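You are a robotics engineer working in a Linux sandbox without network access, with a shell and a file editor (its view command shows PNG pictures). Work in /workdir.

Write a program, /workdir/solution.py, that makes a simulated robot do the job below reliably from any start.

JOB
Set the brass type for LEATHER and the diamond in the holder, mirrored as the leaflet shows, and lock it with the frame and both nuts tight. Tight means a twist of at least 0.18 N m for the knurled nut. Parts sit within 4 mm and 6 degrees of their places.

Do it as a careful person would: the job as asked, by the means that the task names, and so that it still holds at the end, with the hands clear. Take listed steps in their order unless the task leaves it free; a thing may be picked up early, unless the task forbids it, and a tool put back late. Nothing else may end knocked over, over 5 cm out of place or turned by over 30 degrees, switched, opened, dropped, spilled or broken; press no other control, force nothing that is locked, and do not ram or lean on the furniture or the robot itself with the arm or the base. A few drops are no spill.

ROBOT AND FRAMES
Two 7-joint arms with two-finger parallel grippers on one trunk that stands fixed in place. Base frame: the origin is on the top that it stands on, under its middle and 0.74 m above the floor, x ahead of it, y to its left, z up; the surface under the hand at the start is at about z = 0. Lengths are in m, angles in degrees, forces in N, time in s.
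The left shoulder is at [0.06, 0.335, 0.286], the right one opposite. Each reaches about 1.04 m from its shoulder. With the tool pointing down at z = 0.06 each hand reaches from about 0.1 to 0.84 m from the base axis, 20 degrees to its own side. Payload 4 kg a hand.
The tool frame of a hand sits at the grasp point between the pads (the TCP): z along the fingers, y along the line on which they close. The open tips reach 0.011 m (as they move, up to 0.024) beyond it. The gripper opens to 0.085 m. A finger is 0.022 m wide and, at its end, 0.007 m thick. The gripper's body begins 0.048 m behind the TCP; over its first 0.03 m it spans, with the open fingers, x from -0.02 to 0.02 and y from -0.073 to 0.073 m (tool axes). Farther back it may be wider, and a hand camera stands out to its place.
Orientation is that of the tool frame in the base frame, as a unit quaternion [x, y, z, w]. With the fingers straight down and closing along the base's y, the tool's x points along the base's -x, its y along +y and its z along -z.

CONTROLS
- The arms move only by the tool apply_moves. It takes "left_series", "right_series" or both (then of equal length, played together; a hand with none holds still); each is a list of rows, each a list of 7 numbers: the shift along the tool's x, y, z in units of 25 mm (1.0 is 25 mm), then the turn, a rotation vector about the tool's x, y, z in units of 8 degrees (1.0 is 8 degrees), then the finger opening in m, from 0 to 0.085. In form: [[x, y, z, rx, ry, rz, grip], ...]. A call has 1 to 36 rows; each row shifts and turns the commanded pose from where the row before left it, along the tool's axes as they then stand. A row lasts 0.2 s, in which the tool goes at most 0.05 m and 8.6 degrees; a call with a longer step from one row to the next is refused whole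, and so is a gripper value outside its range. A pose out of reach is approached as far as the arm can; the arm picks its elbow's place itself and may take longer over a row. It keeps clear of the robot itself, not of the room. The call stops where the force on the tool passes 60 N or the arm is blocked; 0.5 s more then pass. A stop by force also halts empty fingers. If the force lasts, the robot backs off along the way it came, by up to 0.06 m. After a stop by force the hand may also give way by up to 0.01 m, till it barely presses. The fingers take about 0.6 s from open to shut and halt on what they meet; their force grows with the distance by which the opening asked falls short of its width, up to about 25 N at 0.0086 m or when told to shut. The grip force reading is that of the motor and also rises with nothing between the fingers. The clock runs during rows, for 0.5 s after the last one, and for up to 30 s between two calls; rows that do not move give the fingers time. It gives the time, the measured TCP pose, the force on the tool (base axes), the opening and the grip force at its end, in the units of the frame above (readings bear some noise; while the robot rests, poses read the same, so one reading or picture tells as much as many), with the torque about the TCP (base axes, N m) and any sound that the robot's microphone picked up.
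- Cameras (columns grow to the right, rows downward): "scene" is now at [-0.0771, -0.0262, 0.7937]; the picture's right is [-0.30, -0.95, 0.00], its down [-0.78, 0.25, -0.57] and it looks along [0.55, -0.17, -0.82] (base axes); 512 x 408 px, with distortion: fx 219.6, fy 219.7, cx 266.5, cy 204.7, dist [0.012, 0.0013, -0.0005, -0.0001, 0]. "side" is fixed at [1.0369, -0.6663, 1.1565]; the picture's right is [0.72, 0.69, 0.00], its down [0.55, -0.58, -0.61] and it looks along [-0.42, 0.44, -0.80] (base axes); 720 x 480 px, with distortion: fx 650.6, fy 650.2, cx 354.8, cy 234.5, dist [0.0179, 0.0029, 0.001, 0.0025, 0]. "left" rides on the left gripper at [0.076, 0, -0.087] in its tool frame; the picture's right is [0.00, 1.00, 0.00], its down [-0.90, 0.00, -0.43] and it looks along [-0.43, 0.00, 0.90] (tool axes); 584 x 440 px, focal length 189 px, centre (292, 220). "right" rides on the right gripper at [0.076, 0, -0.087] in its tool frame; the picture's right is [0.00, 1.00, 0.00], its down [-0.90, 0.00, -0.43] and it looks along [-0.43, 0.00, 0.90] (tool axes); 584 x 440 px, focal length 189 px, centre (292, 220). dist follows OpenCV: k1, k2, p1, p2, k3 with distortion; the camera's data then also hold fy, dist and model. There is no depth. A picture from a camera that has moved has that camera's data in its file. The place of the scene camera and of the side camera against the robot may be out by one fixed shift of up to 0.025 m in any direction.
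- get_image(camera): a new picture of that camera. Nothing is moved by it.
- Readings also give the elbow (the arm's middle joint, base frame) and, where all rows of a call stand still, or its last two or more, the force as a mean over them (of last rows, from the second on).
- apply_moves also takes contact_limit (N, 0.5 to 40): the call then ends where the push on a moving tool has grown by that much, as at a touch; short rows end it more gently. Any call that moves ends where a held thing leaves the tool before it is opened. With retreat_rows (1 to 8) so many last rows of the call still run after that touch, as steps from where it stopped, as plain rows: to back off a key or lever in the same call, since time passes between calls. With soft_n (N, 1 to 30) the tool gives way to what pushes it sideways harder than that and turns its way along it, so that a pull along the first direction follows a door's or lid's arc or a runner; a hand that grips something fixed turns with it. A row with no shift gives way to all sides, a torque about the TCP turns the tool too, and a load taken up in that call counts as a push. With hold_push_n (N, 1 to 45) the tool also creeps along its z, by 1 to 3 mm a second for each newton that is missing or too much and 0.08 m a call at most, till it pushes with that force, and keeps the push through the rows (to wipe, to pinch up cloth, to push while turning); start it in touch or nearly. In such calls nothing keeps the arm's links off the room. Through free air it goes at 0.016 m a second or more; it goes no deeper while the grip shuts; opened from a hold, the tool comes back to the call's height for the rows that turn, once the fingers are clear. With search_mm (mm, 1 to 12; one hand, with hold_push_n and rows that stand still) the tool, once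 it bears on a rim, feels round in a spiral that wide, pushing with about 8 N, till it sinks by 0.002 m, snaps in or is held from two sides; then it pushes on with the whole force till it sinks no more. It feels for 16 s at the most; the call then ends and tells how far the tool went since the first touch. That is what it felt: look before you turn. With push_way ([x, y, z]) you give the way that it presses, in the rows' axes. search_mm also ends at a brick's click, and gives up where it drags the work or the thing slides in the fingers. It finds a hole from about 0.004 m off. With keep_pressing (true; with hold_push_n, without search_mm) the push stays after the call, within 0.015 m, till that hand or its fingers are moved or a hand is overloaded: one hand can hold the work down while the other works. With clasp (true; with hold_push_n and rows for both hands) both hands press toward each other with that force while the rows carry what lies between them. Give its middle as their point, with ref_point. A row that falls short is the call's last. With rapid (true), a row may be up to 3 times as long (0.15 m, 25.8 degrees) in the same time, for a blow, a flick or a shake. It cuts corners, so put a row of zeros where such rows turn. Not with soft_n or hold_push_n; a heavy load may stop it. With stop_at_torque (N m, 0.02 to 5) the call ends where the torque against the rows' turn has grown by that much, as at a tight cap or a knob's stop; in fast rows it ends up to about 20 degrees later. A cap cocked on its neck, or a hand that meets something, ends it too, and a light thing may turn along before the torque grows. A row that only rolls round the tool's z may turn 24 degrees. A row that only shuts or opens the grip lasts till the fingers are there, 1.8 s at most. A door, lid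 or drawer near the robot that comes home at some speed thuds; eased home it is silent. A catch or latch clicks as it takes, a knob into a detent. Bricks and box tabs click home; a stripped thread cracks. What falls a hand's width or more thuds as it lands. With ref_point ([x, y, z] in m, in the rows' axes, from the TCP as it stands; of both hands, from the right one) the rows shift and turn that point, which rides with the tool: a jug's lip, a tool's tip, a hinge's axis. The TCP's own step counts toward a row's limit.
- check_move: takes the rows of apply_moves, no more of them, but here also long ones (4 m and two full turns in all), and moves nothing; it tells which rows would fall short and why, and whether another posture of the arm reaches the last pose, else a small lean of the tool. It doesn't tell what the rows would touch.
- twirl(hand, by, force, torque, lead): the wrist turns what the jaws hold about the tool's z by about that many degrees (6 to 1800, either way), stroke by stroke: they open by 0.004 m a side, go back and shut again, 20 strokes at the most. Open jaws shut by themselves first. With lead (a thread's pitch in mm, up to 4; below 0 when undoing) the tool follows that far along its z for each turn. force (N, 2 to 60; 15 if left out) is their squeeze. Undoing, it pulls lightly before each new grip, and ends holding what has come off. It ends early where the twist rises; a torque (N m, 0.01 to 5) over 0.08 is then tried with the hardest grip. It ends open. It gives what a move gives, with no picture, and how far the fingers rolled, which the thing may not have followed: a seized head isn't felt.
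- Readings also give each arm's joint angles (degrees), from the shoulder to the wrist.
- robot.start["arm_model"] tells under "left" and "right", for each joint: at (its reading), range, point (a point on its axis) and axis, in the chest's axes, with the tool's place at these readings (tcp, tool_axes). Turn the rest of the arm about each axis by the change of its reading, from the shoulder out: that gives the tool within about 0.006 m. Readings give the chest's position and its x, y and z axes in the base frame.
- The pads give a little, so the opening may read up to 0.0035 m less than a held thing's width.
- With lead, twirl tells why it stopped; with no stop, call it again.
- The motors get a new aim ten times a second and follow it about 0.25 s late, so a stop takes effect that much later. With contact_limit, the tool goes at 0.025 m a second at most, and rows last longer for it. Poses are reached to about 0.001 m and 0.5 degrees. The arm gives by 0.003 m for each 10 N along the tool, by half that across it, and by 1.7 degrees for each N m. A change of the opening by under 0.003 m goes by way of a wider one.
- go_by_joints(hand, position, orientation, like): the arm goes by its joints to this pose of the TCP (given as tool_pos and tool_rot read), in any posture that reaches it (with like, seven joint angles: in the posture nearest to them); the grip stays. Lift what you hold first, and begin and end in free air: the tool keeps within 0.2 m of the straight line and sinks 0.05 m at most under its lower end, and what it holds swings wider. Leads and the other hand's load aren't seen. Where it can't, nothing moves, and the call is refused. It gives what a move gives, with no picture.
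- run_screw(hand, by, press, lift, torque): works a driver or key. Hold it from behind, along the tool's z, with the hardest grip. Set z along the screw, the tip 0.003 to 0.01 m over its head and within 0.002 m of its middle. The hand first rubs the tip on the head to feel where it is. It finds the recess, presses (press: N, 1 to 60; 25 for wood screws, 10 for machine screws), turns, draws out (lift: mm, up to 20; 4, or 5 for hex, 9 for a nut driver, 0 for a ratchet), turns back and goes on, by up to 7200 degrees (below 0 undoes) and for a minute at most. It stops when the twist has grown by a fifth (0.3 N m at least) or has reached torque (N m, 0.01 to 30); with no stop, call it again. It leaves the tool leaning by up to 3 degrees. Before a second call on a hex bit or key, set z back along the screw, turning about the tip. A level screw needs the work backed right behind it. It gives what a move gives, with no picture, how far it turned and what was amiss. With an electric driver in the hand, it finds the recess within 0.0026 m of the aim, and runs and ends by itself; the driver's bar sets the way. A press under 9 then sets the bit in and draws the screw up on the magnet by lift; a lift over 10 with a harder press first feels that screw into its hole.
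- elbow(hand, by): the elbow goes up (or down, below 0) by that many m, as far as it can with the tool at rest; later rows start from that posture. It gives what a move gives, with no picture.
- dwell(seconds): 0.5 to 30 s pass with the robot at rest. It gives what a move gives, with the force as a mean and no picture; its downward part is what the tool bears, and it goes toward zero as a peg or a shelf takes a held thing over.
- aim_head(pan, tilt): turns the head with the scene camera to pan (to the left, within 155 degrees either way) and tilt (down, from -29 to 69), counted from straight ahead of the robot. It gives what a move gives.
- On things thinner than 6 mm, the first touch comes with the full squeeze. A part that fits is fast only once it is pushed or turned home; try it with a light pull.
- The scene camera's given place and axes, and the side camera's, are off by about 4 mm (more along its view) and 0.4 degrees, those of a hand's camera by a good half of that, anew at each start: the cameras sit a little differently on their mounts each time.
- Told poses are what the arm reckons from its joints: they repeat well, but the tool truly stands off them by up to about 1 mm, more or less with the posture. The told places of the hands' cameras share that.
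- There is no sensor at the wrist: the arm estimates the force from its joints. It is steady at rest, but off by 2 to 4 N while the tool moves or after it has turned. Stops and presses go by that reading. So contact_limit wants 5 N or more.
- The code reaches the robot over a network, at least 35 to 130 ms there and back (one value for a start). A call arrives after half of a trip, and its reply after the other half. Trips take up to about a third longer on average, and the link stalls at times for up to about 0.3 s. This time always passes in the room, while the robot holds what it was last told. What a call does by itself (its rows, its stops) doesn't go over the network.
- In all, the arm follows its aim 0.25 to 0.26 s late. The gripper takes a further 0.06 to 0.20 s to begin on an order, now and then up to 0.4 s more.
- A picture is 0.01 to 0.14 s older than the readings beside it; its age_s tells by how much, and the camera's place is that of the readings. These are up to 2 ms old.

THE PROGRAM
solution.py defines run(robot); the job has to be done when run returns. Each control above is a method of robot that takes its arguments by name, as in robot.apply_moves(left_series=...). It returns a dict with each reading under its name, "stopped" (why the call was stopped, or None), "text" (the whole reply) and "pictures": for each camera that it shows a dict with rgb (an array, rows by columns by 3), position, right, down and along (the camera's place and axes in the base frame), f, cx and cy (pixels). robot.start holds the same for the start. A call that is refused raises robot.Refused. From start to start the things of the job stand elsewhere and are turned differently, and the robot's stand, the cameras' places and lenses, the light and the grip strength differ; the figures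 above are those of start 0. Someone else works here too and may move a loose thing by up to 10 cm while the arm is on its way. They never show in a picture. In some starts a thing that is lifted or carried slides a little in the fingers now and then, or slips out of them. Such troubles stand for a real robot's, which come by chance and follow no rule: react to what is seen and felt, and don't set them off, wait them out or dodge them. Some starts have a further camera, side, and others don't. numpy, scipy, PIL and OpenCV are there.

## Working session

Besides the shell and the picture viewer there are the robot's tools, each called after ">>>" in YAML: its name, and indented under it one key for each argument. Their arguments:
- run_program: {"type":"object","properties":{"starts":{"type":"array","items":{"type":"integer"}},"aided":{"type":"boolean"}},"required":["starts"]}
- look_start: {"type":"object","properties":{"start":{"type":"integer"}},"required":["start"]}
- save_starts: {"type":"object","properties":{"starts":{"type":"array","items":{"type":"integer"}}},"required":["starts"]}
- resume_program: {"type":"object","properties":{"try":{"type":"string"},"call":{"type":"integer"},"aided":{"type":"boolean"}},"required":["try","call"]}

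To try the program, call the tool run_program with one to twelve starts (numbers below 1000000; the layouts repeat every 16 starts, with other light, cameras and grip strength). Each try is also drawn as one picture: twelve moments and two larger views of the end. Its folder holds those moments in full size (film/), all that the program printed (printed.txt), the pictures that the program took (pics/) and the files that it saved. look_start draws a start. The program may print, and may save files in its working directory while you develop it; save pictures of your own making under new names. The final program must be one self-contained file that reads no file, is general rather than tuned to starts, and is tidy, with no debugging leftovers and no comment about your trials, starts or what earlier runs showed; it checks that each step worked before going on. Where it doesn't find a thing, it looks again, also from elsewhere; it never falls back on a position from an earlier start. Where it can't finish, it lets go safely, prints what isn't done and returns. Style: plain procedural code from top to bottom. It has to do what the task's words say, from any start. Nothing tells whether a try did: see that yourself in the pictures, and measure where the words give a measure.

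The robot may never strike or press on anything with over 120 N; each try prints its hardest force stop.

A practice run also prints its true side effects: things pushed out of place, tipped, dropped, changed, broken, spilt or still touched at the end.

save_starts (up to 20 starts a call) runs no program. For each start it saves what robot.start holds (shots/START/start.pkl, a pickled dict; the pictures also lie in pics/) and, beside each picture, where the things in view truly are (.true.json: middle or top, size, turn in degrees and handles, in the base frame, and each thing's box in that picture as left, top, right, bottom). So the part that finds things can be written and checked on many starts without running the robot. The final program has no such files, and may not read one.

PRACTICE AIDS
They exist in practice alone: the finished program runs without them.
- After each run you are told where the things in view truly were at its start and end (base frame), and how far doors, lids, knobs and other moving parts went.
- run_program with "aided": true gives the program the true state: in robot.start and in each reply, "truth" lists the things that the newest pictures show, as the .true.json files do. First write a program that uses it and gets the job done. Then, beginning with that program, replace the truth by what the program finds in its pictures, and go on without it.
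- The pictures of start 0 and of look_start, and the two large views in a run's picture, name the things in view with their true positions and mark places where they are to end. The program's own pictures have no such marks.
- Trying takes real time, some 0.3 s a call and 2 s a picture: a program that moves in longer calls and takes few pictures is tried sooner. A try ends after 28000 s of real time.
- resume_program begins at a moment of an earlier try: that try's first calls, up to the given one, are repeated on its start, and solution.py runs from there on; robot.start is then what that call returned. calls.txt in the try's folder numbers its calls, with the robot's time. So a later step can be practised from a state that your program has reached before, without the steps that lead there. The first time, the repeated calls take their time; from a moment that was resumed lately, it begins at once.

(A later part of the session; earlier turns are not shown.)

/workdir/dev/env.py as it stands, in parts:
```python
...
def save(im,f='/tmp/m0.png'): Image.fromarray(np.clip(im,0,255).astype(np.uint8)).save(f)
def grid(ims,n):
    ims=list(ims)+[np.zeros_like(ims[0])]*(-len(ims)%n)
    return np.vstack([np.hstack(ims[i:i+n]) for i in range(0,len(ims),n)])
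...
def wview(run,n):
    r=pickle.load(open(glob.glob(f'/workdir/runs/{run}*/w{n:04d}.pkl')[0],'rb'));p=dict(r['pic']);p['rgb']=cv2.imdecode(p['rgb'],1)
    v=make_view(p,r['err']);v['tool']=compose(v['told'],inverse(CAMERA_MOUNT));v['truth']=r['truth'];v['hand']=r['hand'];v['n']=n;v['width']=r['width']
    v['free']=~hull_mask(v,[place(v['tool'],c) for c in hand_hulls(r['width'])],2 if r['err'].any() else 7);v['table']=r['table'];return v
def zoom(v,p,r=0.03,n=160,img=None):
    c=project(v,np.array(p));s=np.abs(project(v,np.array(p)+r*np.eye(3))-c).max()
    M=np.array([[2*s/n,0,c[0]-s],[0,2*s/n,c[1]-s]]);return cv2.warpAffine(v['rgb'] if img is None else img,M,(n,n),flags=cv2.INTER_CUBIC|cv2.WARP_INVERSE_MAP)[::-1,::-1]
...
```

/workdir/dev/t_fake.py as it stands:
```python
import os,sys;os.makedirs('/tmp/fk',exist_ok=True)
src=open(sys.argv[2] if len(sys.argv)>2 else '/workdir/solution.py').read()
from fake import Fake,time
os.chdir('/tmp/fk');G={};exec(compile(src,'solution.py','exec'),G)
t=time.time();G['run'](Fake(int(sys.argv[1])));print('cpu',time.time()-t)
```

```bash
cd /workdir; cat src/90_main*; cat dev/hook.py dev/chaos.py dev/env.py; cat py ft.sh sub.py
```

```text
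# ---------------------------------------------------------------- the job

def start_job(robot):
    job = SimpleNamespace(robot=robot, reading=robot.start, parts=[], spots=[], dismissed=[], overview=[], surveys=0,
                          boards=[], table={}, holder_for={}, parking=None, load=dict.fromkeys(HANDS, NO_LOAD),
                          grip=dict.fromkeys(HANDS, WIDE_OPEN), camera_error=dict.fromkeys(HANDS, np.zeros(6)))
    job.aim = {hand: tool_pose(job, hand) for hand in HANDS}
    return job


def find_room(job):
    """Find the holder and the leaflet, turning the head if the first pictures do not show them; True if found."""
    pictures = [(name, job.robot.start["pictures"][name]) for name in ("scene", "left", "right")]
    views = []
    for pan in (0, 35, -35, 70, -70, None):
        for name, picture in pictures:
            views.append(make_view(picture))
            if name in HANDS:
                fingers = [place(job.aim[name], hull) for hull in hand_hulls(WIDE_OPEN)]
                views[-1]["free"] = ~hull_mask(views[-1], fingers, 7)
            views[-1]["table"] = table_colour(views[-1], table_colour(views[-1]))
        found = find_holder_and_leaflet(views)
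        if found:
            job.holder, job.leaflet = found
            job.room = room_obstacles(*found)
            job.parking = {hand: parking_posture(hand, job.room) for hand in HANDS}
            job.hands = sorted(HANDS, key=lambda hand: local(job.holder, SHOULDERS[hand])[1])
            return True
        if pan is not None:
            job.reading = job.robot.aim_head(pan=pan, tilt=55)
            pictures = [("scene", job.robot.get_image(camera="scene")["pictures"]["scene"])]
    return False


def prepare(job):
    """Find the fixed things and make the hands' cameras ready; True if at least one hand can work."""
    if not find_room(job):
        return False
    for hand in job.hands[::-1]:
        if calibrate(job, hand):
            job.holder = job.holder_for[hand]
            job.room = room_obstacles(job.holder, job.leaflet)
    job.hands = [hand for hand in job.hands if hand in job.holder_for]
    return bool(job.hands)


def seated(job):
    """The parts that are in their seats, in the order of setting and up to the first gap."""
    done = []
    for kind, seat in SEATS:
        sitting = [part for part in job.parts if part.kind == kind
                   and any(sits_in(kind, part.pose, compose(holder, seat)) for holder in job.holder_for.values())]
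        if not sitting:
            break
        done.append(sitting[0])
    return done


def loose(job):
    done = seated(job)
    return [part for part in job.parts if not any(part is other for other in done)]


def search(job, afresh):
    """Look over the table for the parts that are not known yet, or afresh for all that are not set."""
    if afresh:
        forget(job, loose(job))
    survey(job)
    if all(part.kind != "frame" for part in job.parts):
        find_frame(job, job.overview)
    identify_all(job)


def check_line(job):
    """Look whether the types still stand in their seats, and identify whatever else lies on the holder."""
    done = seated(job)
    if 0 < len(done) <= len(LINE) and not any(part.kind == "frame" for part in strays(job)):
        views = look_down(job, job.holder[0], 0.21, spread=0.05)
        forget(job, [part for part in done
                     if views and not any(sighted(job, view, part.kind, part.pose, in_seat=True) for view in views)])
        job.dismissed = [spot for spot in job.dismissed if not on_holder(job, spot)]
        for view in views:
            note_spots(job, view)
        identify_all(job)


def strays(job):
    """The parts that lie on the holder out of their seats or their turn, in the order in which they can be cleared."""
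    found = [part for part in loose(job) if any(on_holder(job, point) for point in place(part.pose, part_line(part)))]
    return sorted(found, key=lambda part: (part.kind != "frame", local(job.holder, part.pose[0])[0]))


def candidates(job, kind):
    """The loose parts of a kind, the surest first; failing an upright type, the lying ones nearest to its width."""
    sure = [part for part in loose(job) if part.kind == kind and (is_upright(part) or kind not in TYPE_WIDTHS)]
    if sure or kind not in TYPE_WIDTHS:
        return sorted(sure, key=lambda part: part.doubt)
    lying = [part for part in loose(job) if part.kind in TYPE_WIDTHS and not is_upright(part)]
    return sorted(lying, key=lambda part: abs(TYPE_WIDTHS[part.kind] - TYPE_WIDTHS[kind]))


def misread(job):
    """The loose parts of those kinds of which searching again has still found too many, the most doubtful first."""
    stock, found = [kind for kind, _ in SEATS] + list(SPARES), [part.kind for part in job.parts]
    return sorted((part for part in loose(job) if job.surveys > 1 and is_upright(part)
                   and found.count(part.kind) > stock.count(part.kind)), key=lambda part: -part.doubt)


def next_way(job, skip):
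    """What to take next and how: a stray on the holder, the part for the next seat, or one that hems these in."""
    kind, seat = SEATS[len(seated(job))]
    astray = strays(job)
    wanted = astray or candidates(job, kind) or misread(job)
    tasks = [(part, seat if part.kind == kind and len(astray) < 2 else None) for part in wanted]
    tasks += [(other, None) for part in wanted for other in loose(job) if other is not part
              and np.linalg.norm(place(part.pose, part_line(part)) - other.pose[0], axis=1).min() < 0.05]
    return next((way for task in tasks if (way := plan(job, *task, skip))), None)


def work(job):
    """Fill the seats in their order, for as long as that makes headway."""
    most = goes = failures = searches = 0
    while most < len(SEATS) and goes < 20 and searches < 4:
        way = next_way(job, failures // 2)
        if way:
            failures = 0 if bring(job, way) else failures + 1
            if failures or way.to_seat and len(seated(job)) == len(LINE):
                check_line(job)
        else:
            search(job, afresh=searches > 0)
        goes, searches = goes + 1, searches + (not way)
        if len(seated(job)) > most:
            most, goes, failures, searches = len(seated(job)), 0, 0, 0


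def withdraw(job):
    """Lower whatever is still held until something bears it, let go of it, and take the hands away."""
    for hand, part in itertools.product(job.hands, job.parts):
        if part.held and len(job.load[hand]):
            press_toward(job, hand, shifted(job.aim[hand], -job.aim[hand][0][2] * Z), 0.005)
            let_go(job, hand, part, job.reading[hand + "_width"] + BAR_PLAY)
    for hand in job.hands:
        park(job, hand)


def run(robot):
    job = start_job(robot)
    if not prepare(job):
        print("Nothing is done: the holder and the leaflet were not found.")
        return
    try:
        work(job)
    except robot.Refused as refusal:
        print("The robot refused a move:", refusal)
    withdraw(job)
    done = seated(job)
    missing = ["setting the " + NAMES[kind] for kind, _ in SEATS[len(done):]]
    missing += ["tightening a nut" for part in done if part.kind == "nut" and not part.tight]
    print("Not done: " + ", ".join(missing) if missing else "Done: the type is set and locked.")


import pickle as _pickle, time as _time, builtins as _b, traceback as _tb
np.set_printoptions(precision=3,suppress=True,linewidth=200)
_LOG=open('log.txt','w');_S=SimpleNamespace(job=None,n=0,truth={},depth=0)
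def _f(x):
    if isinstance(x,(float,np.floating)): return '0' if abs(x)<1e-6 else f'{x:.3g}' if abs(x)<100 else f'{x:.0f}'
    if isinstance(x,np.ndarray): return '['+' '.join(_f(float(v)) for v in x.ravel())+']'
    if isinstance(x,(list,tuple)): return '('+' '.join(_f(v) for v in x)+')'
    return str(x)
def log(*a):
    _LOG.write(f"{_S.job.reading['time_s'] if _S.job else 0:.0f} "+' '.join(_f(x) for x in a)+'\n');_LOG.flush()
def print(*a):
    log('PRINT',*a)
    if 'done' in str(a[0]).lower(): _b.print(*a)
def rel(a,b):
    d=compose(inverse(a),b);return np.r_[d[0]*1000,Rotation.from_matrix(d[1]).as_rotvec(degrees=True)].round(1)
def kind_of(n):
    return n.split()[1].upper() if n.startswith('letter') else {'diamond type':'D','knurled nut':'nut','locking frame':'frame'}.get(n,n)
def mm(p): return (np.asarray(p)*1000).round(1)
def near_truth(p):
    c=[t for t in _S.truth if kind_of(t['name']) in OUTLINES and 'centre' in t]
    if not c: return ''
    t=min(c,key=lambda t:np.linalg.norm(t['centre']-p));return (kind_of(t['name']),'off',mm(t['centre']-p),t['yaw'],t.get('tilt'))
class _Robot:
    def __init__(s,r): s.r=r;s.start=r.start;s.Refused=r.Refused
    def __getattr__(s,name):
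        def call(**k):
            try: r=getattr(s.r,name)(**k)
            except s.Refused as e: log('refused',name,str(e)[:150]);raise
            _S.n+=1
            if name=='get_image': _S.truth=r.get('truth',[]);_S.pic=r['pictures']
            elif r.get('stopped') and 'contact_limit' not in k and name!='twirl' and 'search_mm' not in k: log('STOPPED',r['time_s'],name,r['stopped'][:70],[mm(r[h+'_tool_pos']) for h in HANDS])
            if 'search_mm' in k: log('SEARCH',[l for l in r['text'].split('\n') if not l.startswith(('left','right','chest','head','time'))][:2])
            if name=='twirl': log('twirl',k['by'],k.get('torque'),r.get('fingers rolled'),str(r['stopped'])[:40])
            if 'sound' in r or 'heard' in r.get('text',''): log('SOUND',[l for l in r['text'].split('\n') if 'sound' in l or 'heard' in l])
            return r
        return call
def _wrap(name,after):
    f=globals()[name]
    def g(*a,**k):
        t=_time.process_time();r=f(*a,**k);after(r,_time.process_time()-t,*a,**k);return r
    globals()[name]=g
_sj=start_job
def start_job(robot):
    _S.job=_sj(_Robot(robot));return _S.job
def _saw(v,dt,job,hand,opening=None):
    v['n']=_S.n;p=dict(_S.pic[hand]);p['rgb']=cv2.imencode('.png',p['rgb'],[cv2.IMWRITE_PNG_COMPRESSION,1])[1]
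    _pickle.dump(dict(pic=p,hand=hand,err=job.camera_error[hand],width=opening or job.reading[hand+'_width'],table=v['table'],truth=_S.truth),open(f'w{_S.n:04d}.pkl','wb'))
_wrap('look',_saw)
_wrap('fit_camera',lambda r,dt,views,h:log('fit_camera',len(views),rel(h,r[0]),r[1],r[2],'cpu',dt))
_wrap('survey',lambda r,dt,job:log('survey',[v['n'] for v in job.overview],[mm(s[:2]).round() for s in job.spots]))
_wrap('recognise',lambda r,dt,views,p,*a:log('recognise',[v['n'] for v in views],mm(p),[(x[1],round(float(x[0]),3),x[3],round(yaw_of(x[2][1])),round(x[2][1][2,2],1)) for x in r[:3]],near_truth(r[0][2][0] if r else p),'cpu',dt))
_wrap('find_frame',lambda r,dt,job,v:log('find_frame',_S.n,[(mm(p.pose[0]),yaw_of(p.pose[1]),p.doubt,near_truth(p.pose[0])) for p in job.parts if p.kind=='frame'],'cpu',dt))
_wrap('travel',lambda r,dt,job,hand,goal:r or log('TRAVEL FAILED',hand,joints_of(job,hand),goal))
_wrap('look_down',lambda r,dt,job,p,*a,**k:r or log('NO VIEW',mm(p)))
def _before(name,before):
    f=globals()[name]
    def g(*a,**k):
        before(*a,**k);return f(*a,**k)
    globals()[name]=g
def _lean(R): return round(float(np.degrees(np.arcsin(R[2,0]))))
_wrap('plan',lambda w,dt,job,part,seat,skip:log('== plan',part.kind,mm(part.pose[0]),'skip',skip,w and (w.hand,'seat' if w.to_seat else 'turn' if w.grasp.turned is not None else 'move','lean',_lean(tool_for(part.pose,w.grasp.hold)[1]),'to',mm(w.goal[0])),'cpu',dt))
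_wrap('badness',lambda r,dt,*a:setattr(_S,'bad',r))
_wrap('fit_edges',lambda r,dt,*a:setattr(_S,'bad',r[1]))
_wrap('sighted',lambda r,dt,job,view,kind,pose,in_seat=False:log('sighted',view['n'],kind,'seat' if in_seat else '',rel(pose,r) if r else 'NONE',_S.bad,near_truth((r or pose)[0])))
_wrap('take',lambda r,dt,job,way:r or log('TAKE FAILED'))
_wrap('press_toward',lambda r,dt,job,hand,tool,step,beyond=0:(beyond or r>.002) and log('press',mm(tool_pose(job,hand)[0]-tool[0]),beyond,'stop' if job.reading['stopped'] else '',job.reading[hand+'_wrist_force'],'w',job.reading[hand+'_width']*1000,job.reading[hand+'_finger_force']))
_wrap('insert',lambda r,dt,job,hand,part,tool:log('insert','ok' if r else 'FAILED',mm(tool_pose(job,hand)[0]-tool[0])))
_wrap('free_below',lambda r,dt,job,*a:r or log('NOT FREE',_S.n,[mm(s) for s in job.spots]))
_before('check_line',lambda job:log('check_line',len(seated(job))))
_before('search',lambda job,afresh:log('search',afresh))
_wrap('bring',lambda r,dt,job,way:r or log('BRING FAILED'))
_before('look_again',lambda job,part,p,far=True:log('LOOK AGAIN' if far else 'look at',part.kind,mm(p)))
def _tight(r,dt,job,hand):
    look(job,hand);log('tighten' if r else 'NOT TIGHT',near_truth(tool_pose(job,hand)[0]-0.024*Z))
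_wrap('tighten',_tight)
_wrap('fit_frame',lambda r,dt,V,*a:log('fit_frame',[v['n'] for v in V],a,mm(r[0][0]),yaw_of(r[0][1]),'tilt',np.degrees(np.arccos(min(r[0][1][2,2],1))),r[1],near_truth(r[0][0]),'cpu',dt))
_wrap('prepare',lambda r,dt,job:r and log('holder',mm(job.holder[0]),yaw_of(job.holder[1]),job.hands))
_run=run
def run(robot):
    try: _run(robot)
    except Exception: log(_tb.format_exc());raise
    log('end cpu',_time.process_time(),'calls',_S.n)


_CH=SimpleNamespace(rng=None,n={'type':0,'frame':0,'nut':0})
_P={'type':(0.35,4),'frame':(0.3,1),'nut':(0.4,2)}
_travel=travel
def travel(job,hand,goal):
    held=[p for p in job.parts if p.held]
    if _CH.rng is None: _CH.rng=np.random.default_rng(int(abs(job.holder[0][0])*1e9)%100000)
    if held and len(job.load[hand]):
        k=held[0].kind if held[0].kind in ('frame','nut') else 'type';r=_CH.rng
        if r.random()<_P[k][0] and _CH.n[k]<_P[k][1]:
            _CH.n[k]+=1;ph=r.choice(['start','mid','end'],p=[.05,.6,.35] if k=='frame' else [.1,.15,.75])
            route=find_route(job,hand,goal) or []
            if ph=='end':
                _travel(job,hand,goal)
                if r.random()<.6: glide(job,hand,shifted(job.aim[hand],np.r_[r.normal(0,.008,2),0]))
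            if ph=='mid' and route:
                q=joints_of(job,hand);swing(job,hand,q+(route[0]-q)*r.uniform(.3,.97))
            set_grip(job,hand,job.reading[hand+'_width']+.02);job.robot.dwell(seconds=1.0);set_grip(job,hand,0)
            log('CHAOS drop',held[0].kind,ph,mm(tool_pose(job,hand)[0]))
            return False
    return _travel(job,hand,goal)
import sys,glob,pickle,os,time
sys.path.insert(0,'/workdir');sys.path.insert(0,'/workdir/dev')
from PIL import Image
for _f in sorted(glob.glob('/workdir/src/*.py')): exec(compile(open(_f).read(),_f,'exec'))
np.set_printoptions(precision=3,suppress=True,linewidth=170)
def pic(f):
    r=pickle.load(open(f,'rb'));return list(r['pictures'].values())[0]
def start_views(s):
    st=pickle.load(open(f'/workdir/shots/{s}/start.pkl','rb'));V={}
    for k,p in st['pictures'].items():
        v=make_view(p)
        if k in HANDS:
            tool=np.array(st[k+'_tool_pos']),Rotation.from_quat(st[k+'_tool_rot']).as_matrix()
            v['free']=~hull_mask(v,[place(tool,c) for c in hand_hulls(0.085)],7)
        v['table']=table_colour(v,table_colour(v));V[k]=v
    return st,V
def save(im,f='/tmp/m0.png'): Image.fromarray(np.clip(im,0,255).astype(np.uint8)).save(f)
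def grid(ims,n):
    ims=list(ims)+[np.zeros_like(ims[0])]*(-len(ims)%n)
    return np.vstack([np.hstack(ims[i:i+n]) for i in range(0,len(ims),n)])
ERR0=np.array([2.21,.71,-1.65,-0.025,.225,.04])
def ortho(v,pose,w,h,res):
    u=(np.arange(w)-(w-1)/2)*res;t=-(np.arange(h)-(h-1)/2)*res
    P=place(pose,np.stack(np.meshgrid(u,t,[0.]),-1)[:,:,0]);uv=project(v,P).astype(np.float32)
    return cv2.remap(v['rgb'],uv[...,0],uv[...,1],cv2.INTER_CUBIC)

def hview(f,err=np.zeros(6),w=0.085):
    r=pickle.load(open(f,'rb'));k,p=list(r['pictures'].items())[0];v=make_view(p,err)
    if 'reading' in r: w=r['reading'][k+'_width'];v['reading']=r['reading']
    v['tool']=compose(v['told'],inverse(CAMERA_MOUNT))
    v['free']=~hull_mask(v,[place(v['tool'],c) for c in hand_hulls(w)],6 if not np.any(err) else 2)
    v['table']=table_colour(v,table_colour(v));return v
def dots(v,pix,k=2,im=None,col=(255,0,0)):
    if im is None: im=cv2.resize(v['rgb'],None,fx=k,fy=k,interpolation=cv2.INTER_CUBIC)
    for u,w in (np.asarray(pix).reshape(-1,2)+.5)*k:
        if 0<=u<im.shape[1] and 0<=w<im.shape[0]: im[int(w),int(u)]=col
    return im
def rview(f,width=None):
    r=pickle.load(open(f,'rb'));k,p=list(r['pictures'].items())[0];v=make_view(p,r['err']);v['reading']=r['reading'];v['truth']=r.get('truth');v['hand']=k
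    v['tool']=compose(v['told'],inverse(CAMERA_MOUNT))
    v['free']=~hull_mask(v,[place(v['tool'],c) for c in hand_hulls(width or r['reading'][k+'_width'])],2)
    v['table']=table_colour(v,table_colour(v));return v
def crop(v,x0=252,x1=332,y0=215,y1=305,k=3): return cv2.resize(v['rgb'][y0:y1,x0:x1][::-1,::-1],None,fx=k,fy=k,interpolation=cv2.INTER_CUBIC)
def wview(run,n):
    r=pickle.load(open(glob.glob(f'/workdir/runs/{run}*/w{n:04d}.pkl')[0],'rb'));p=dict(r['pic']);p['rgb']=cv2.imdecode(p['rgb'],1)
    v=make_view(p,r['err']);v['tool']=compose(v['told'],inverse(CAMERA_MOUNT));v['truth']=r['truth'];v['hand']=r['hand'];v['n']=n;v['width']=r['width']
    v['free']=~hull_mask(v,[place(v['tool'],c) for c in hand_hulls(r['width'])],2 if r['err'].any() else 7);v['table']=r['table'];return v
def zoom(v,p,r=0.03,n=160,img=None):
    c=project(v,np.array(p));s=np.abs(project(v,np.array(p)+r*np.eye(3))-c).max()
    M=np.array([[2*s/n,0,c[0]-s],[0,2*s/n,c[1]-s]]);return cv2.warpAffine(v['rgb'] if img is None else img,M,(n,n),flags=cv2.INTER_CUBIC|cv2.WARP_INVERSE_MAP)[::-1,::-1]
import re
def cases(runs):
    out=[]
    for f in sorted(sum([glob.glob(f'/workdir/runs/{r}*/log.txt') for r in runs],[])):
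        run=f.split('/')[-2]
        for l in open(f):
            m=re.match(r'\d+ recognise \(([\d ]+)()\) \[(\S+) (\S+) (\S+)\]',l)
            if m:
                V=[wview(run,int(n)) for n in m[1].split()];p=np.array([float(m[i]) for i in (3,4,5)])/1000
                T=[t for v in V for t in v['truth'] if 'centre' in t and kind_of(t['name']) in SHAPES and np.linalg.norm(t['centre'][:2]-p[:2])<0.025]
                out.append((run,V,p,T[0] if T else None))
    return out
def kind_of(n):
    return n.split()[1].upper() if n.startswith('letter') else {'diamond type':'D','knurled nut':'nut','locking frame':'frame'}.get(n,n)
def frame_cases(runs):
    out=[]
    for f in sorted(sum([glob.glob(f'/workdir/runs/{r}*/log.txt') for r in runs],[])):
        run=f.split('/')[-2]
        for l in open(f):
            if ' holder [' in l:
                h=re.search(r'holder \[(\S+) (\S+) \S+\] (\S+)',l);H=flat_pose(float(h[1])/1000,float(h[2])/1000,0,float(h[3]))
            m=re.match(r'\d+ fit_frame \(([\d ]+)\) \((\S+) (\S+) (\S+)\)',l)
            if m: out.append((run,[int(n) for n in m[1].split()],[float(m[i]) for i in (2,3,4)],H))
    return out
def frame_truth(V):
    T=[t for v in V for t in v['truth'] if t['name']=='locking frame']
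    return T[0] if T else None
#!/bin/bash
# run stdin (or a file) with dev/env.py loaded
cd /workdir/dev; (echo "from env import *"; cat "$@") > _t.py; OMP_NUM_THREADS=1 python3 _t.py
#!/bin/bash
# fake test: ft.sh devfile starts...
cd /workdir; cat src/*.py dev/hook.py dev/$1.py > /tmp/s_$1.py; f=/tmp/s_$1.py; shift; cd dev; echo "$@" | tr ' ' '\n' | OMP_NUM_THREADS=1 xargs -P2 -I{} sh -c 'echo {} $(python3 t_fake.py {} '$f' 2>&1 | tail -4 | cut -c1-200)'
def sub(f,a,b,n=1):
    f=f if '/' in f else [x for x in __import__('glob').glob('/workdir/src/*.py') if f in x][0]
    s=open(f).read();assert a in s,(f,a);open(f,'w').write(s.replace(a,b,n))
def cut(f,a,b,new):
    "replace from a up to (not including) b"
    f=f if '/' in f else [x for x in __import__('glob').glob('/workdir/src/*.py') if f in x][0]
    s=open(f).read();i=s.index(a);j=s.index(b,i+1) if b else len(s);open(f,'w').write(s[:i]+new+s[j:])
```

```bash
cd /workdir; for f in runs/030_start*/log.txt runs/022_start*/log.txt runs/021_start*/log.txt runs/024_start*/log.txt runs/017*/log.txt; do grep -H "recognise" $f | grep -E "off \[[^]]*\] -?[0-9.]+ ([1-9]|[1-6][0-9]|7[0-4])(\.[0-9]+)?\)" | sed -e 's/runs\///' -e 's/\/log.txt//' | cut -c1-230; done | head -50
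```

```text
030_start87:373 recognise (228 230 232) [518 -45.6 38.6] ((nut 0.199 0.024 180 0) (nut 0.207 0.024 -177 0.4) (nut 0.216 0.031 -7 -1)) (E off [-1.3 0.8 0.2] 94 61) cpu 10.8
030_start88:350 recognise (202 204 206) [436 -271 38.6] ((L 0.305 0.024 -27 1) (L 0.31 0.024 -28 1) (T 0.357 0.01 153 1)) (L off [3.6 1.6 4] -26 25) cpu 11.7
030_start88:418 recognise (230 232 234) [430 -281 38.6] ((L 0.309 0.024 -24 1) (D 0.356 0.024 167 -0.2) (D 0.356 0.024 -13 -0.2)) (L off [3.5 1.3 4] -26 25) cpu 11.6
030_start88:603 recognise (338 340 342) [428 -283 38.6] ((D 0.357 0.024 -17 -0.2) (D 0.357 0.024 163 -0.2) (nut 0.404 0.024 -60 0.4)) (L off [-1.5 -0.6 4.6] -26 25) cpu 11.9
030_start88:768 recognise (436 438 440) [430 -282 38.6] ((T 0.355 0.01 159 1) (nut 0.397 0.024 178 0) (nut 0.407 0.031 7 -1)) (L off [5 0.1 18] -26 25) cpu 11.4
030_start89:350 recognise (207 209 211) [557 -48.2 38.6] ((D 0.284 0.024 -12 -0.2) (D 0.284 0.024 168 -0.2) (D 0.298 0.024 168 -1)) (L off [0.1 4.9 4.6] -8 24) cpu 11.4
030_start89:425 recognise (253 255 257) [560 -44.9 38.6] ((D 0.279 0.024 -20 -1) (D 0.279 0.024 160 -1) (D 0.283 0.024 -15 -0.2)) (L off [-1.2 3.3 5.2] -8 24) cpu 10.4
030_start89:562 recognise (337 339 341) [556 -49.8 38.6] ((L 0.324 0.024 173 1) (nut 0.338 0.024 172 0.4) (D 0.338 0.024 -149 -0.2)) (L off [4 -7.8 4] -8 24) cpu 11.5
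030_start89:641 recognise (384 386 388) [561 -41.6 38.6] ((D 0.28 0.024 -20 -1) (D 0.28 0.024 160 -1) (D 0.287 0.024 165 -0.2)) (L off [-1.4 3.4 5.2] -8 24) cpu 10.7
030_start89:809 recognise (489 491 493) [560 -42.6 38.6] ((D 0.283 0.024 -21 -1) (D 0.283 0.024 159 -1) (nut 0.293 0.024 -170 0.4)) (L off [-1.2 3.6 5.2] -8 24) cpu 10.7
030_start91:596 recognise (351 353 355) [502 -45.3 38.6] ((nut 0.241 0.024 -8 -1) (nut 0.245 0.024 0 -1) (nut 0.258 0.031 -4 -1)) (T off [-2 -0.9 4.5] 29 19) cpu 10.8
030_start91:636 recognise (373 375 377) [507 -49.4 38.6] ((nut 0.233 0.024 8 -1) (D 0.234 0.01 -78 -1) (D 0.234 0.01 102 -1)) (T off [-1.9 -0.4 4.5] 29 19) cpu 10.3
030_start91:677 recognise (395 397 399) [507 -48.9 38.6] ((N 0.203 0.031 94 1) (L 0.234 0.01 105 -1) (L 0.234 0.01 -75 -1)) (T off [-2 -0.2 -3] 29 19) cpu 10.7
030_start92:421 recognise (237 239 241) [543 -33.6 38.6] ((E 0.315 0 3 1) (nut 0.377 0.037 10 -1) (L 0.383 0.01 150 1)) (E off [13.8 10 28] 0 27) cpu 10.6
030_start92:444 recognise (249 251 253) [544 -35 38.6] ((nut 0.307 0.024 -63 0.4) (nut 0.309 0.024 -1 0) (nut 0.316 0.024 -10 0.4)) (E off [-3.4 -3.2 3.9] 0 27) cpu 12
030_start92:517 recognise (290 292 294) [546 -27.3 38.6] ((nut 0.32 0.031 1 -1) (nut 0.335 0.024 8 0) (D 0.335 0.024 -112 -0.2)) (E off [-2.7 -1.2 -2.5] 0 26) cpu 11.4
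030_start92:605 recognise (336 338 340) [546 -27.3 38.6] ((D 0.318 0.024 -109 -0.2) (D 0.318 0.024 71 -0.2) (nut 0.324 0.031 -11 -1)) (E off [-1.3 -5.7 4.6] 0 26) cpu 11.8
030_start92:687 recognise (386 388 390) [546 -27.6 38.6] ((nut 0.325 0.031 3 -1) (D 0.332 0.024 -114 -0.2) (D 0.332 0.024 66 -0.2)) (E off [-2.2 -1.6 -2.5] -1 25) cpu 11.3
030_start92:774 recognise (432 434 436) [546 -27.3 38.6] ((D 0.315 0.024 -112 -0.2) (D 0.315 0.024 68 -0.2) (nut 0.32 0.031 3 -1)) (E off [-2 -6.5 4.6] 0 25) cpu 11.2
030_start92:838 recognise (462 464 466) [543 -29.7 38.6] ((D 0.257 0.024 3 -0.2) (D 0.257 0.024 -177 -0.2) (nut 0.266 0.031 11 -1)) (E off [-3.1 -0.7 4.6] 1 25) cpu 11.1
030_start94:354 recognise (205 207 209) [541 -34.7 38.6] ((R 0.326 0.01 177 1) (R 0.327 0.01 177 1) (E 0.343 0 6 1)) (E off [9.7 2.3 18] 2 24) cpu 11.3
030_start94:378 recognise (217 219 221) [543 -37.9 38.6] ((nut 0.306 0.01 163 0) (nut 0.312 0.031 -7 -1) (nut 0.318 0.01 157 0)) (E off [-5.6 -1.4 17.2] 2 24) cpu 12.3
030_start94:471 recognise (265 267 269) [544 -38.7 38.6] ((nut 0.271 0.031 -9 -1) (D 0.279 0.024 -93 -1) (D 0.279 0.024 87 -1)) (E off [-2.1 -0.2 -2.5] 1 23) cpu 11.3
030_start94:1461 recognise (769 771 773) [444 -138 15.5] ((nut 0.06 0 166 0.4) (nut 0.127 0 163 0) (T 0.129 0 -116 0)) (nut off [0.8 0.1 -0.1] 147 72) cpu 2.25
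030_start95:594 recognise (346 348 350) [371 -223 38.6] ((nut 0.19 0.024 123 0) (nut 0.2 0.024 131 0.4) (D 0.205 0.024 126 -0.2)) (E off [0.6 3 3.2] -45 23) cpu 10.6
030_start95:631 recognise (368 370 372) [367 -225 38.6] ((nut 0.173 0.024 124 0) (nut 0.174 0.024 124 0.4) (nut 0.178 0.024 127 0)) (E off [0.9 3.2 3.2] -45 23) cpu 11.3
030_start95:668 recognise (390 392 394) [368 -225 38.6] ((nut 0.175 0.024 125 0.4) (nut 0.176 0.024 124 0) (D 0.19 0.024 -51 -0.2)) (E off [0.5 2.1 3.9] -45 23) cpu 10.5
030_start95:705 recognise (412 414 416) [369 -225 38.6] ((D 0.168 0.024 -44 -1) (D 0.168 0.024 136 -1) (nut 0.171 0.024 123 0)) (E off [0.4 0.3 5.2] -45 23) cpu 10.7
030_start95:752 recognise (434 436 438) [367 -224 38.6] ((E 0.27 0.024 -46 1) (E 0.271 0.024 -47 1) (D 0.277 0.024 54 -1)) (E off [-3.2 -5 4] -45 23) cpu 11.1
030_start95:797 recognise (456 458 460) [368 -225 38.6] ((nut 0.171 0.024 127 0.4) (nut 0.175 0.024 122 0) (nut 0.18 0.024 129 0)) (E off [0.4 2.1 3.9] -45 23) cpu 10.3
022_start59:314 recognise (193 195 197) [472 -41.1 36] ((nut 0.249 0.024 70 0) (nut 0.264 0.024 75 0.4) (nut 0.275 0.024 8 0.4)) (E off [2.7 -3.6 -0.8] -88 66) cpu 7.13
022_start59:1491 recognise (969 971 973) [564 92.9 16] ((nut 0.062 0 8 0.4) (L 0.111 0 -81 0) (L 0.128 0 98 0)) (nut off [0.2 -1 -0.1] 137 71) cpu 1.83
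022_start62:320 recognise (190 192 194) [542 -38.9 36] ((D 0.15 0.031 175 -0.2) (D 0.15 0.031 -5 -0.2) (nut 0.15 0.031 163 0.4)) (E off [-2 2 -3.4] -1 71) cpu 7.1
022_start63:624 recognise (387 389 391) [366 -225 36] ((nut 0.258 0.024 111 0) (nut 0.269 0.024 138 0) (nut 0.298 0.031 9 -1)) (E off [1.9 2.9 4.2] -48 40) cpu 8.12
022_start63:723 recognise (443 445 447) [363 -221 36] ((D 0.173 0.024 139 -0.2) (D 0.173 0.024 -41 -0.2) (D 0.173 0.024 -41 -1)) (E off [4 0.6 5.6] -48 40) cpu 7.21
021_start45:625 recognise (330 332 334) [431 -36.9 16] ((D 0.207 0.024 -12 -0.2) (D 0.207 0.024 168 -0.2) (D 0.482 0.01 166 -0.2)) (R off [3.1 2.6 2.6] -88 69) cpu 3.99
021_start47:326 recognise (176 178 180) [716 -727 16] ((nut 0.039 0 140 0.4) (nut 0.039 0 139 0.4) (nut 0.124 0 136 0)) (nut off [-0.1 -0.9 -0.1] 88 71) cpu 1.09
021_start47:946 recognise (542 544 546) [381 -132 16] ((nut 0.044 0 -43 0.4) (nut 0.08 0 -45 0) (nut 0.092 0 -37 0)) (nut off [0.4 -0.5 -0.1] -27 72) cpu 1.54
017_start35:880 recognise (519 521 523) [540 -98.1 16] ((nut 0.088 0 -28 0.4) (L 0.15 0 -113 0) (L 0.158 0 64 0)) (nut off [-1 1 -0.1] -32 71) cpu 1.69
```

```bash
cd /workdir; cat dev/t_rec.py dev/recs.py dev/e13.py; cat dev/t_fake.py; ls runs | wc -l; du -sh runs; df -h /workdir | tail -1
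```

```text
import sys,re,glob,time
exec(open('/workdir/dev/env.py').read())
from multiprocessing import Pool
def todo(runs):
    out=[]
    for f in sorted(sum([glob.glob(f'/workdir/runs/{r}*/log.txt') for r in runs],[])):
        for l in open(f):
            m=re.match(r'\d+ recognise \(([\d ]+)()\) \[(\S+) (\S+) (\S+)\]',l)
            if m: out.append((f.split('/')[-2],[int(n) for n in m[1].split()],np.array([float(m[i]) for i in (3,4,5)])/1000,open(f).read()))
    return out
def one(c):
    run,ns,p,txt=c;V=[wview(run,n) for n in ns]
    m=re.search(r'holder \[(\S+) (\S+) \S+\] (\S+)',txt)
    on=m and (np.abs(local(flat_pose(float(m[1])/1000,float(m[2])/1000,0,float(m[3])),p)[:2])<[.145,.05]).all()
    if on and 'H' not in os.environ: return None
    t0=time.process_time();R=recognise(V,p,HOLDER_FLOORS if on else (0.0,BOARD_TOP));dt=time.process_time()-t0
    q=R[0][2][0] if R and R[0][0]<HOPELESS else p
    T=[t for t in V[-1]['truth'] if 'centre' in t and kind_of(t['name']) in SHAPES and np.linalg.norm(t['centre'][:2]-q[:2])<0.03]
    T=min(T,key=lambda t:np.linalg.norm(t['centre']-q)) if T else None
    desc=f"{run} {ns} {[(r[1],round(float(r[0]),3),r[3],round(yaw_of(r[2][1])),round(float(r[2][1][2,2]),1)) for r in R[:3]]}"
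    if T is None: return ('none',R[0][0] if R else 9,dt,desc,bool(R) and R[0][0]<HOPELESS)
    k=kind_of(T['name']);tilt=T.get('tilt') or 0
    if not R: return ('miss',9,dt,desc+k,True)
    d,kind,pose,_=R[0];off=np.abs(T['centre']-pose[0]).max()*1000
    mt=np.degrees(np.arccos(np.clip(pose[1][2,2],-1,1)))
    same=(kind==k if tilt<20 or k=='nut' else kind!='nut')
    tiltok=abs(mt-tilt)<22 or abs(180-mt-tilt)<22 and k!='nut' and tilt>20
    cls='nut' if k=='nut' else 'up' if tilt<20 else 'lying'
    rival=[r[0] for r in R if (r[1]!=kind if cls!='lying' else r[1]=='nut' or r[2][1][2,2]>.9) or cls=='nut' and abs(r[2][1][2,2]-pose[1][2,2])>.5]
    mar=min(rival,default=1)-d
    return (cls,d,dt,desc+f" truth {k} tilt {tilt} off {off:.1f} margin {mar:.2f}",not(same and tiltok and off<3.5 and d<0.16 and mar>0.02))
C=todo(sys.argv[1:])
with Pool(2) as P: out=[o for o in P.map(one,C,4) if o]
for o in out:
    if o[4]: print(o[0],o[3])
for c in ('up','nut','lying','none'):
    d=[o[1] for o in out if o[0]==c]
    if d: print(c,len(d),np.percentile(d,[0,50,90,99,100]),'cpu',np.mean([o[2] for o in out if o[0]==c]))
import sys,re,glob
n=0
for f in sorted(sum([glob.glob(f'/workdir/runs/{r}*/log.txt') for r in sys.argv[1:]],[])):
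    for l in open(f):
        m=re.match(r'(\d+) recognise \(([\d ]+)\) \[(.*?)\] \((\((\w+) (\S+) (\S+) (\S+) (\S+)\))?(.*)\) \((\w+) off \[(.*?)\] (\S+) (\S+)\)',l)
        if not m: continue
        n+=1
        if not m[4]: print(f.split('/')[-2],l[:150].strip());continue
        off=max(abs(float(x)) for x in m[12].split());tilt=float(m[14]) if m[14]!='None' else 0
        lying=tilt>20 and m[11]!='nut'
        ok=(m[5]==m[11] or lying and m[5]!='nut' and float(m[9])<.9) and off<3 and float(m[6])<0.15
        if not ok: print(f.split('/')[-2],re.sub(r' cpu.*','',l.strip())[:200])
print(n)
def run(robot):
    job=start_job(robot);find_room(job);job.holder_for={h:job.holder for h in HANDS}
    T=[t for t in robot.start['truth'] if kind_of(t['name']) in OUTLINES];o=[]
    for t in T:
        k=kind_of(t['name']);R=turn(Z,t['yaw'])@(np.eye(3) if t['tilt']<5 else turn(X,180) if t['tilt']>170 else turn(Y,90))
        z=t['centre'][2];fl=.009 if z>.015 else 0;p=(np.r_[t['centre'][:2],fl-(OUTLINES[k]@R[2]).min() if k!='frame' else .0235],R)
        new_part(job,k,p,0)
    for t in robot.start['truth']:
        if t['name'] in ('type board','frame rest'): job.boards.append(block(flat_pose(*t['centre'][:2],0,t['yaw']),(-t['size'][0]/2-.003,-t['size'][1]/2-.003,0),(t['size'][0]/2+.003,t['size'][1]/2+.003,.008)))
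    for h in HANDS: park(job,h)
    for kind,seat in SEATS:
        for part in [p for p in loose(job) if p.kind==kind][:1]:
            s=kind+':'
            for i in range(4):
                w=plan(job,part,seat,0)
                if w is None: s+='NONE'+_f(mm(part.pose[0]).round());break
                tool=tool_for(part.pose,w.grasp.hold);lean=np.degrees(np.arcsin(tool[1][2,0]));s+=w.hand[0]+(f'{lean:.0f}' if abs(lean)>1 else '')
                set_grip(job,w.hand,w.grasp.opening)
                if not go(job,w.hand,w.start): s+='NOGO'
                job.load[w.hand]=np.c_[place(w.grasp.hold, part_line(part)), np.full(9, 0.024)];part.held=True
                if not w.to_seat:
                    ob=obstacles_for(job,w.hand);ends=approaches(job,w.hand,joints_of(job,w.hand),w.grasp,resting_goals(job,part,w.grasp,ob),ob)
                    i=next((i for i,e in enumerate(ends) if handy(job,part,e[1])),-1);s+=f'#{i}' if i else '';_,w.goal,w.end=ends[max(i,0)]
                route=find_route(job,w.hand,w.end)
                if route:
                    e=max(exposure(job,w.hand,np.linspace(a,b,12)).max() for a,b in itertools.pairwise([joints_of(job,w.hand)]+route))
                    if e>0.025: s+=f'^{e*100:.0f}'
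                if not travel(job,w.hand,w.end): s+='NOTRAVEL'
                part.pose=w.goal;part.held=False;job.load[w.hand]=NO_LOAD
                if w.to_seat: break
                s+='>'
            o.append(s)
    _b.print(*o)
import os,sys;os.makedirs('/tmp/fk',exist_ok=True)
src=open(sys.argv[2] if len(sys.argv)>2 else '/workdir/solution.py').read()
from fake import Fake,time
os.chdir('/tmp/fk');G={};exec(compile(src,'solution.py','exec'),G)
t=time.time();G['run'](Fake(int(sys.argv[1])));print('cpu',time.time()-t)
93
7.7G	runs
/dev/vda        252G  9.2G   72G  12% /
```

```bash
cd /workdir; cp -r src dev/src_030; cat > /tmp/ask.py <<'E'
CASES=[('030_start88',(202,204,206),(436,-271)),('030_start88',(230,232,234),(430,-281)),('030_start88',(338,340,342),(428,-283)),('030_start89',(207,209,211),(557,-48.2)),('030_start89',(253,255,257),(560,-44.9)),('030_start89',(337,339,341),(556,-49.8)),
('030_start91',(351,353,355),(502,-45.3)),('030_start91',(373,375,377),(507,-49.4)),('030_start92',(237,239,241),(543,-33.6)),('030_start92',(249,251,253),(544,-35)),('030_start92',(290,292,294),(546,-27.3)),('030_start94',(205,207,209),(541,-34.7)),('030_start94',(265,267,269),(544,-38.7)),
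('030_start95',(346,348,350),(371,-223)),('030_start95',(434,436,438),(367,-224)),('022_start63',(387,389,391),(366,-225)),('030_start87',(228,230,232),(518,-45.6)),('022_start59',(193,195,197),(472,-41.1)),('022_start62',(190,192,194),(542,-38.9)),('021_start45',(330,332,334),(431,-36.9))]
E
./py <<'E'
exec(open('/tmp/ask.py').read())
ims=[]
for run,ns,p in [CASES[i] for i in (0,3,6,8,11,13,15,16,17,18,19)]:
    V=[wview(run,n) for n in ns];p=np.array([*p,38.6])/1000
    ims.append(np.hstack([zoom(v,p,0.035,150) for v in V]))
save(grid(ims,3))
E
```

```text
(no output)
```

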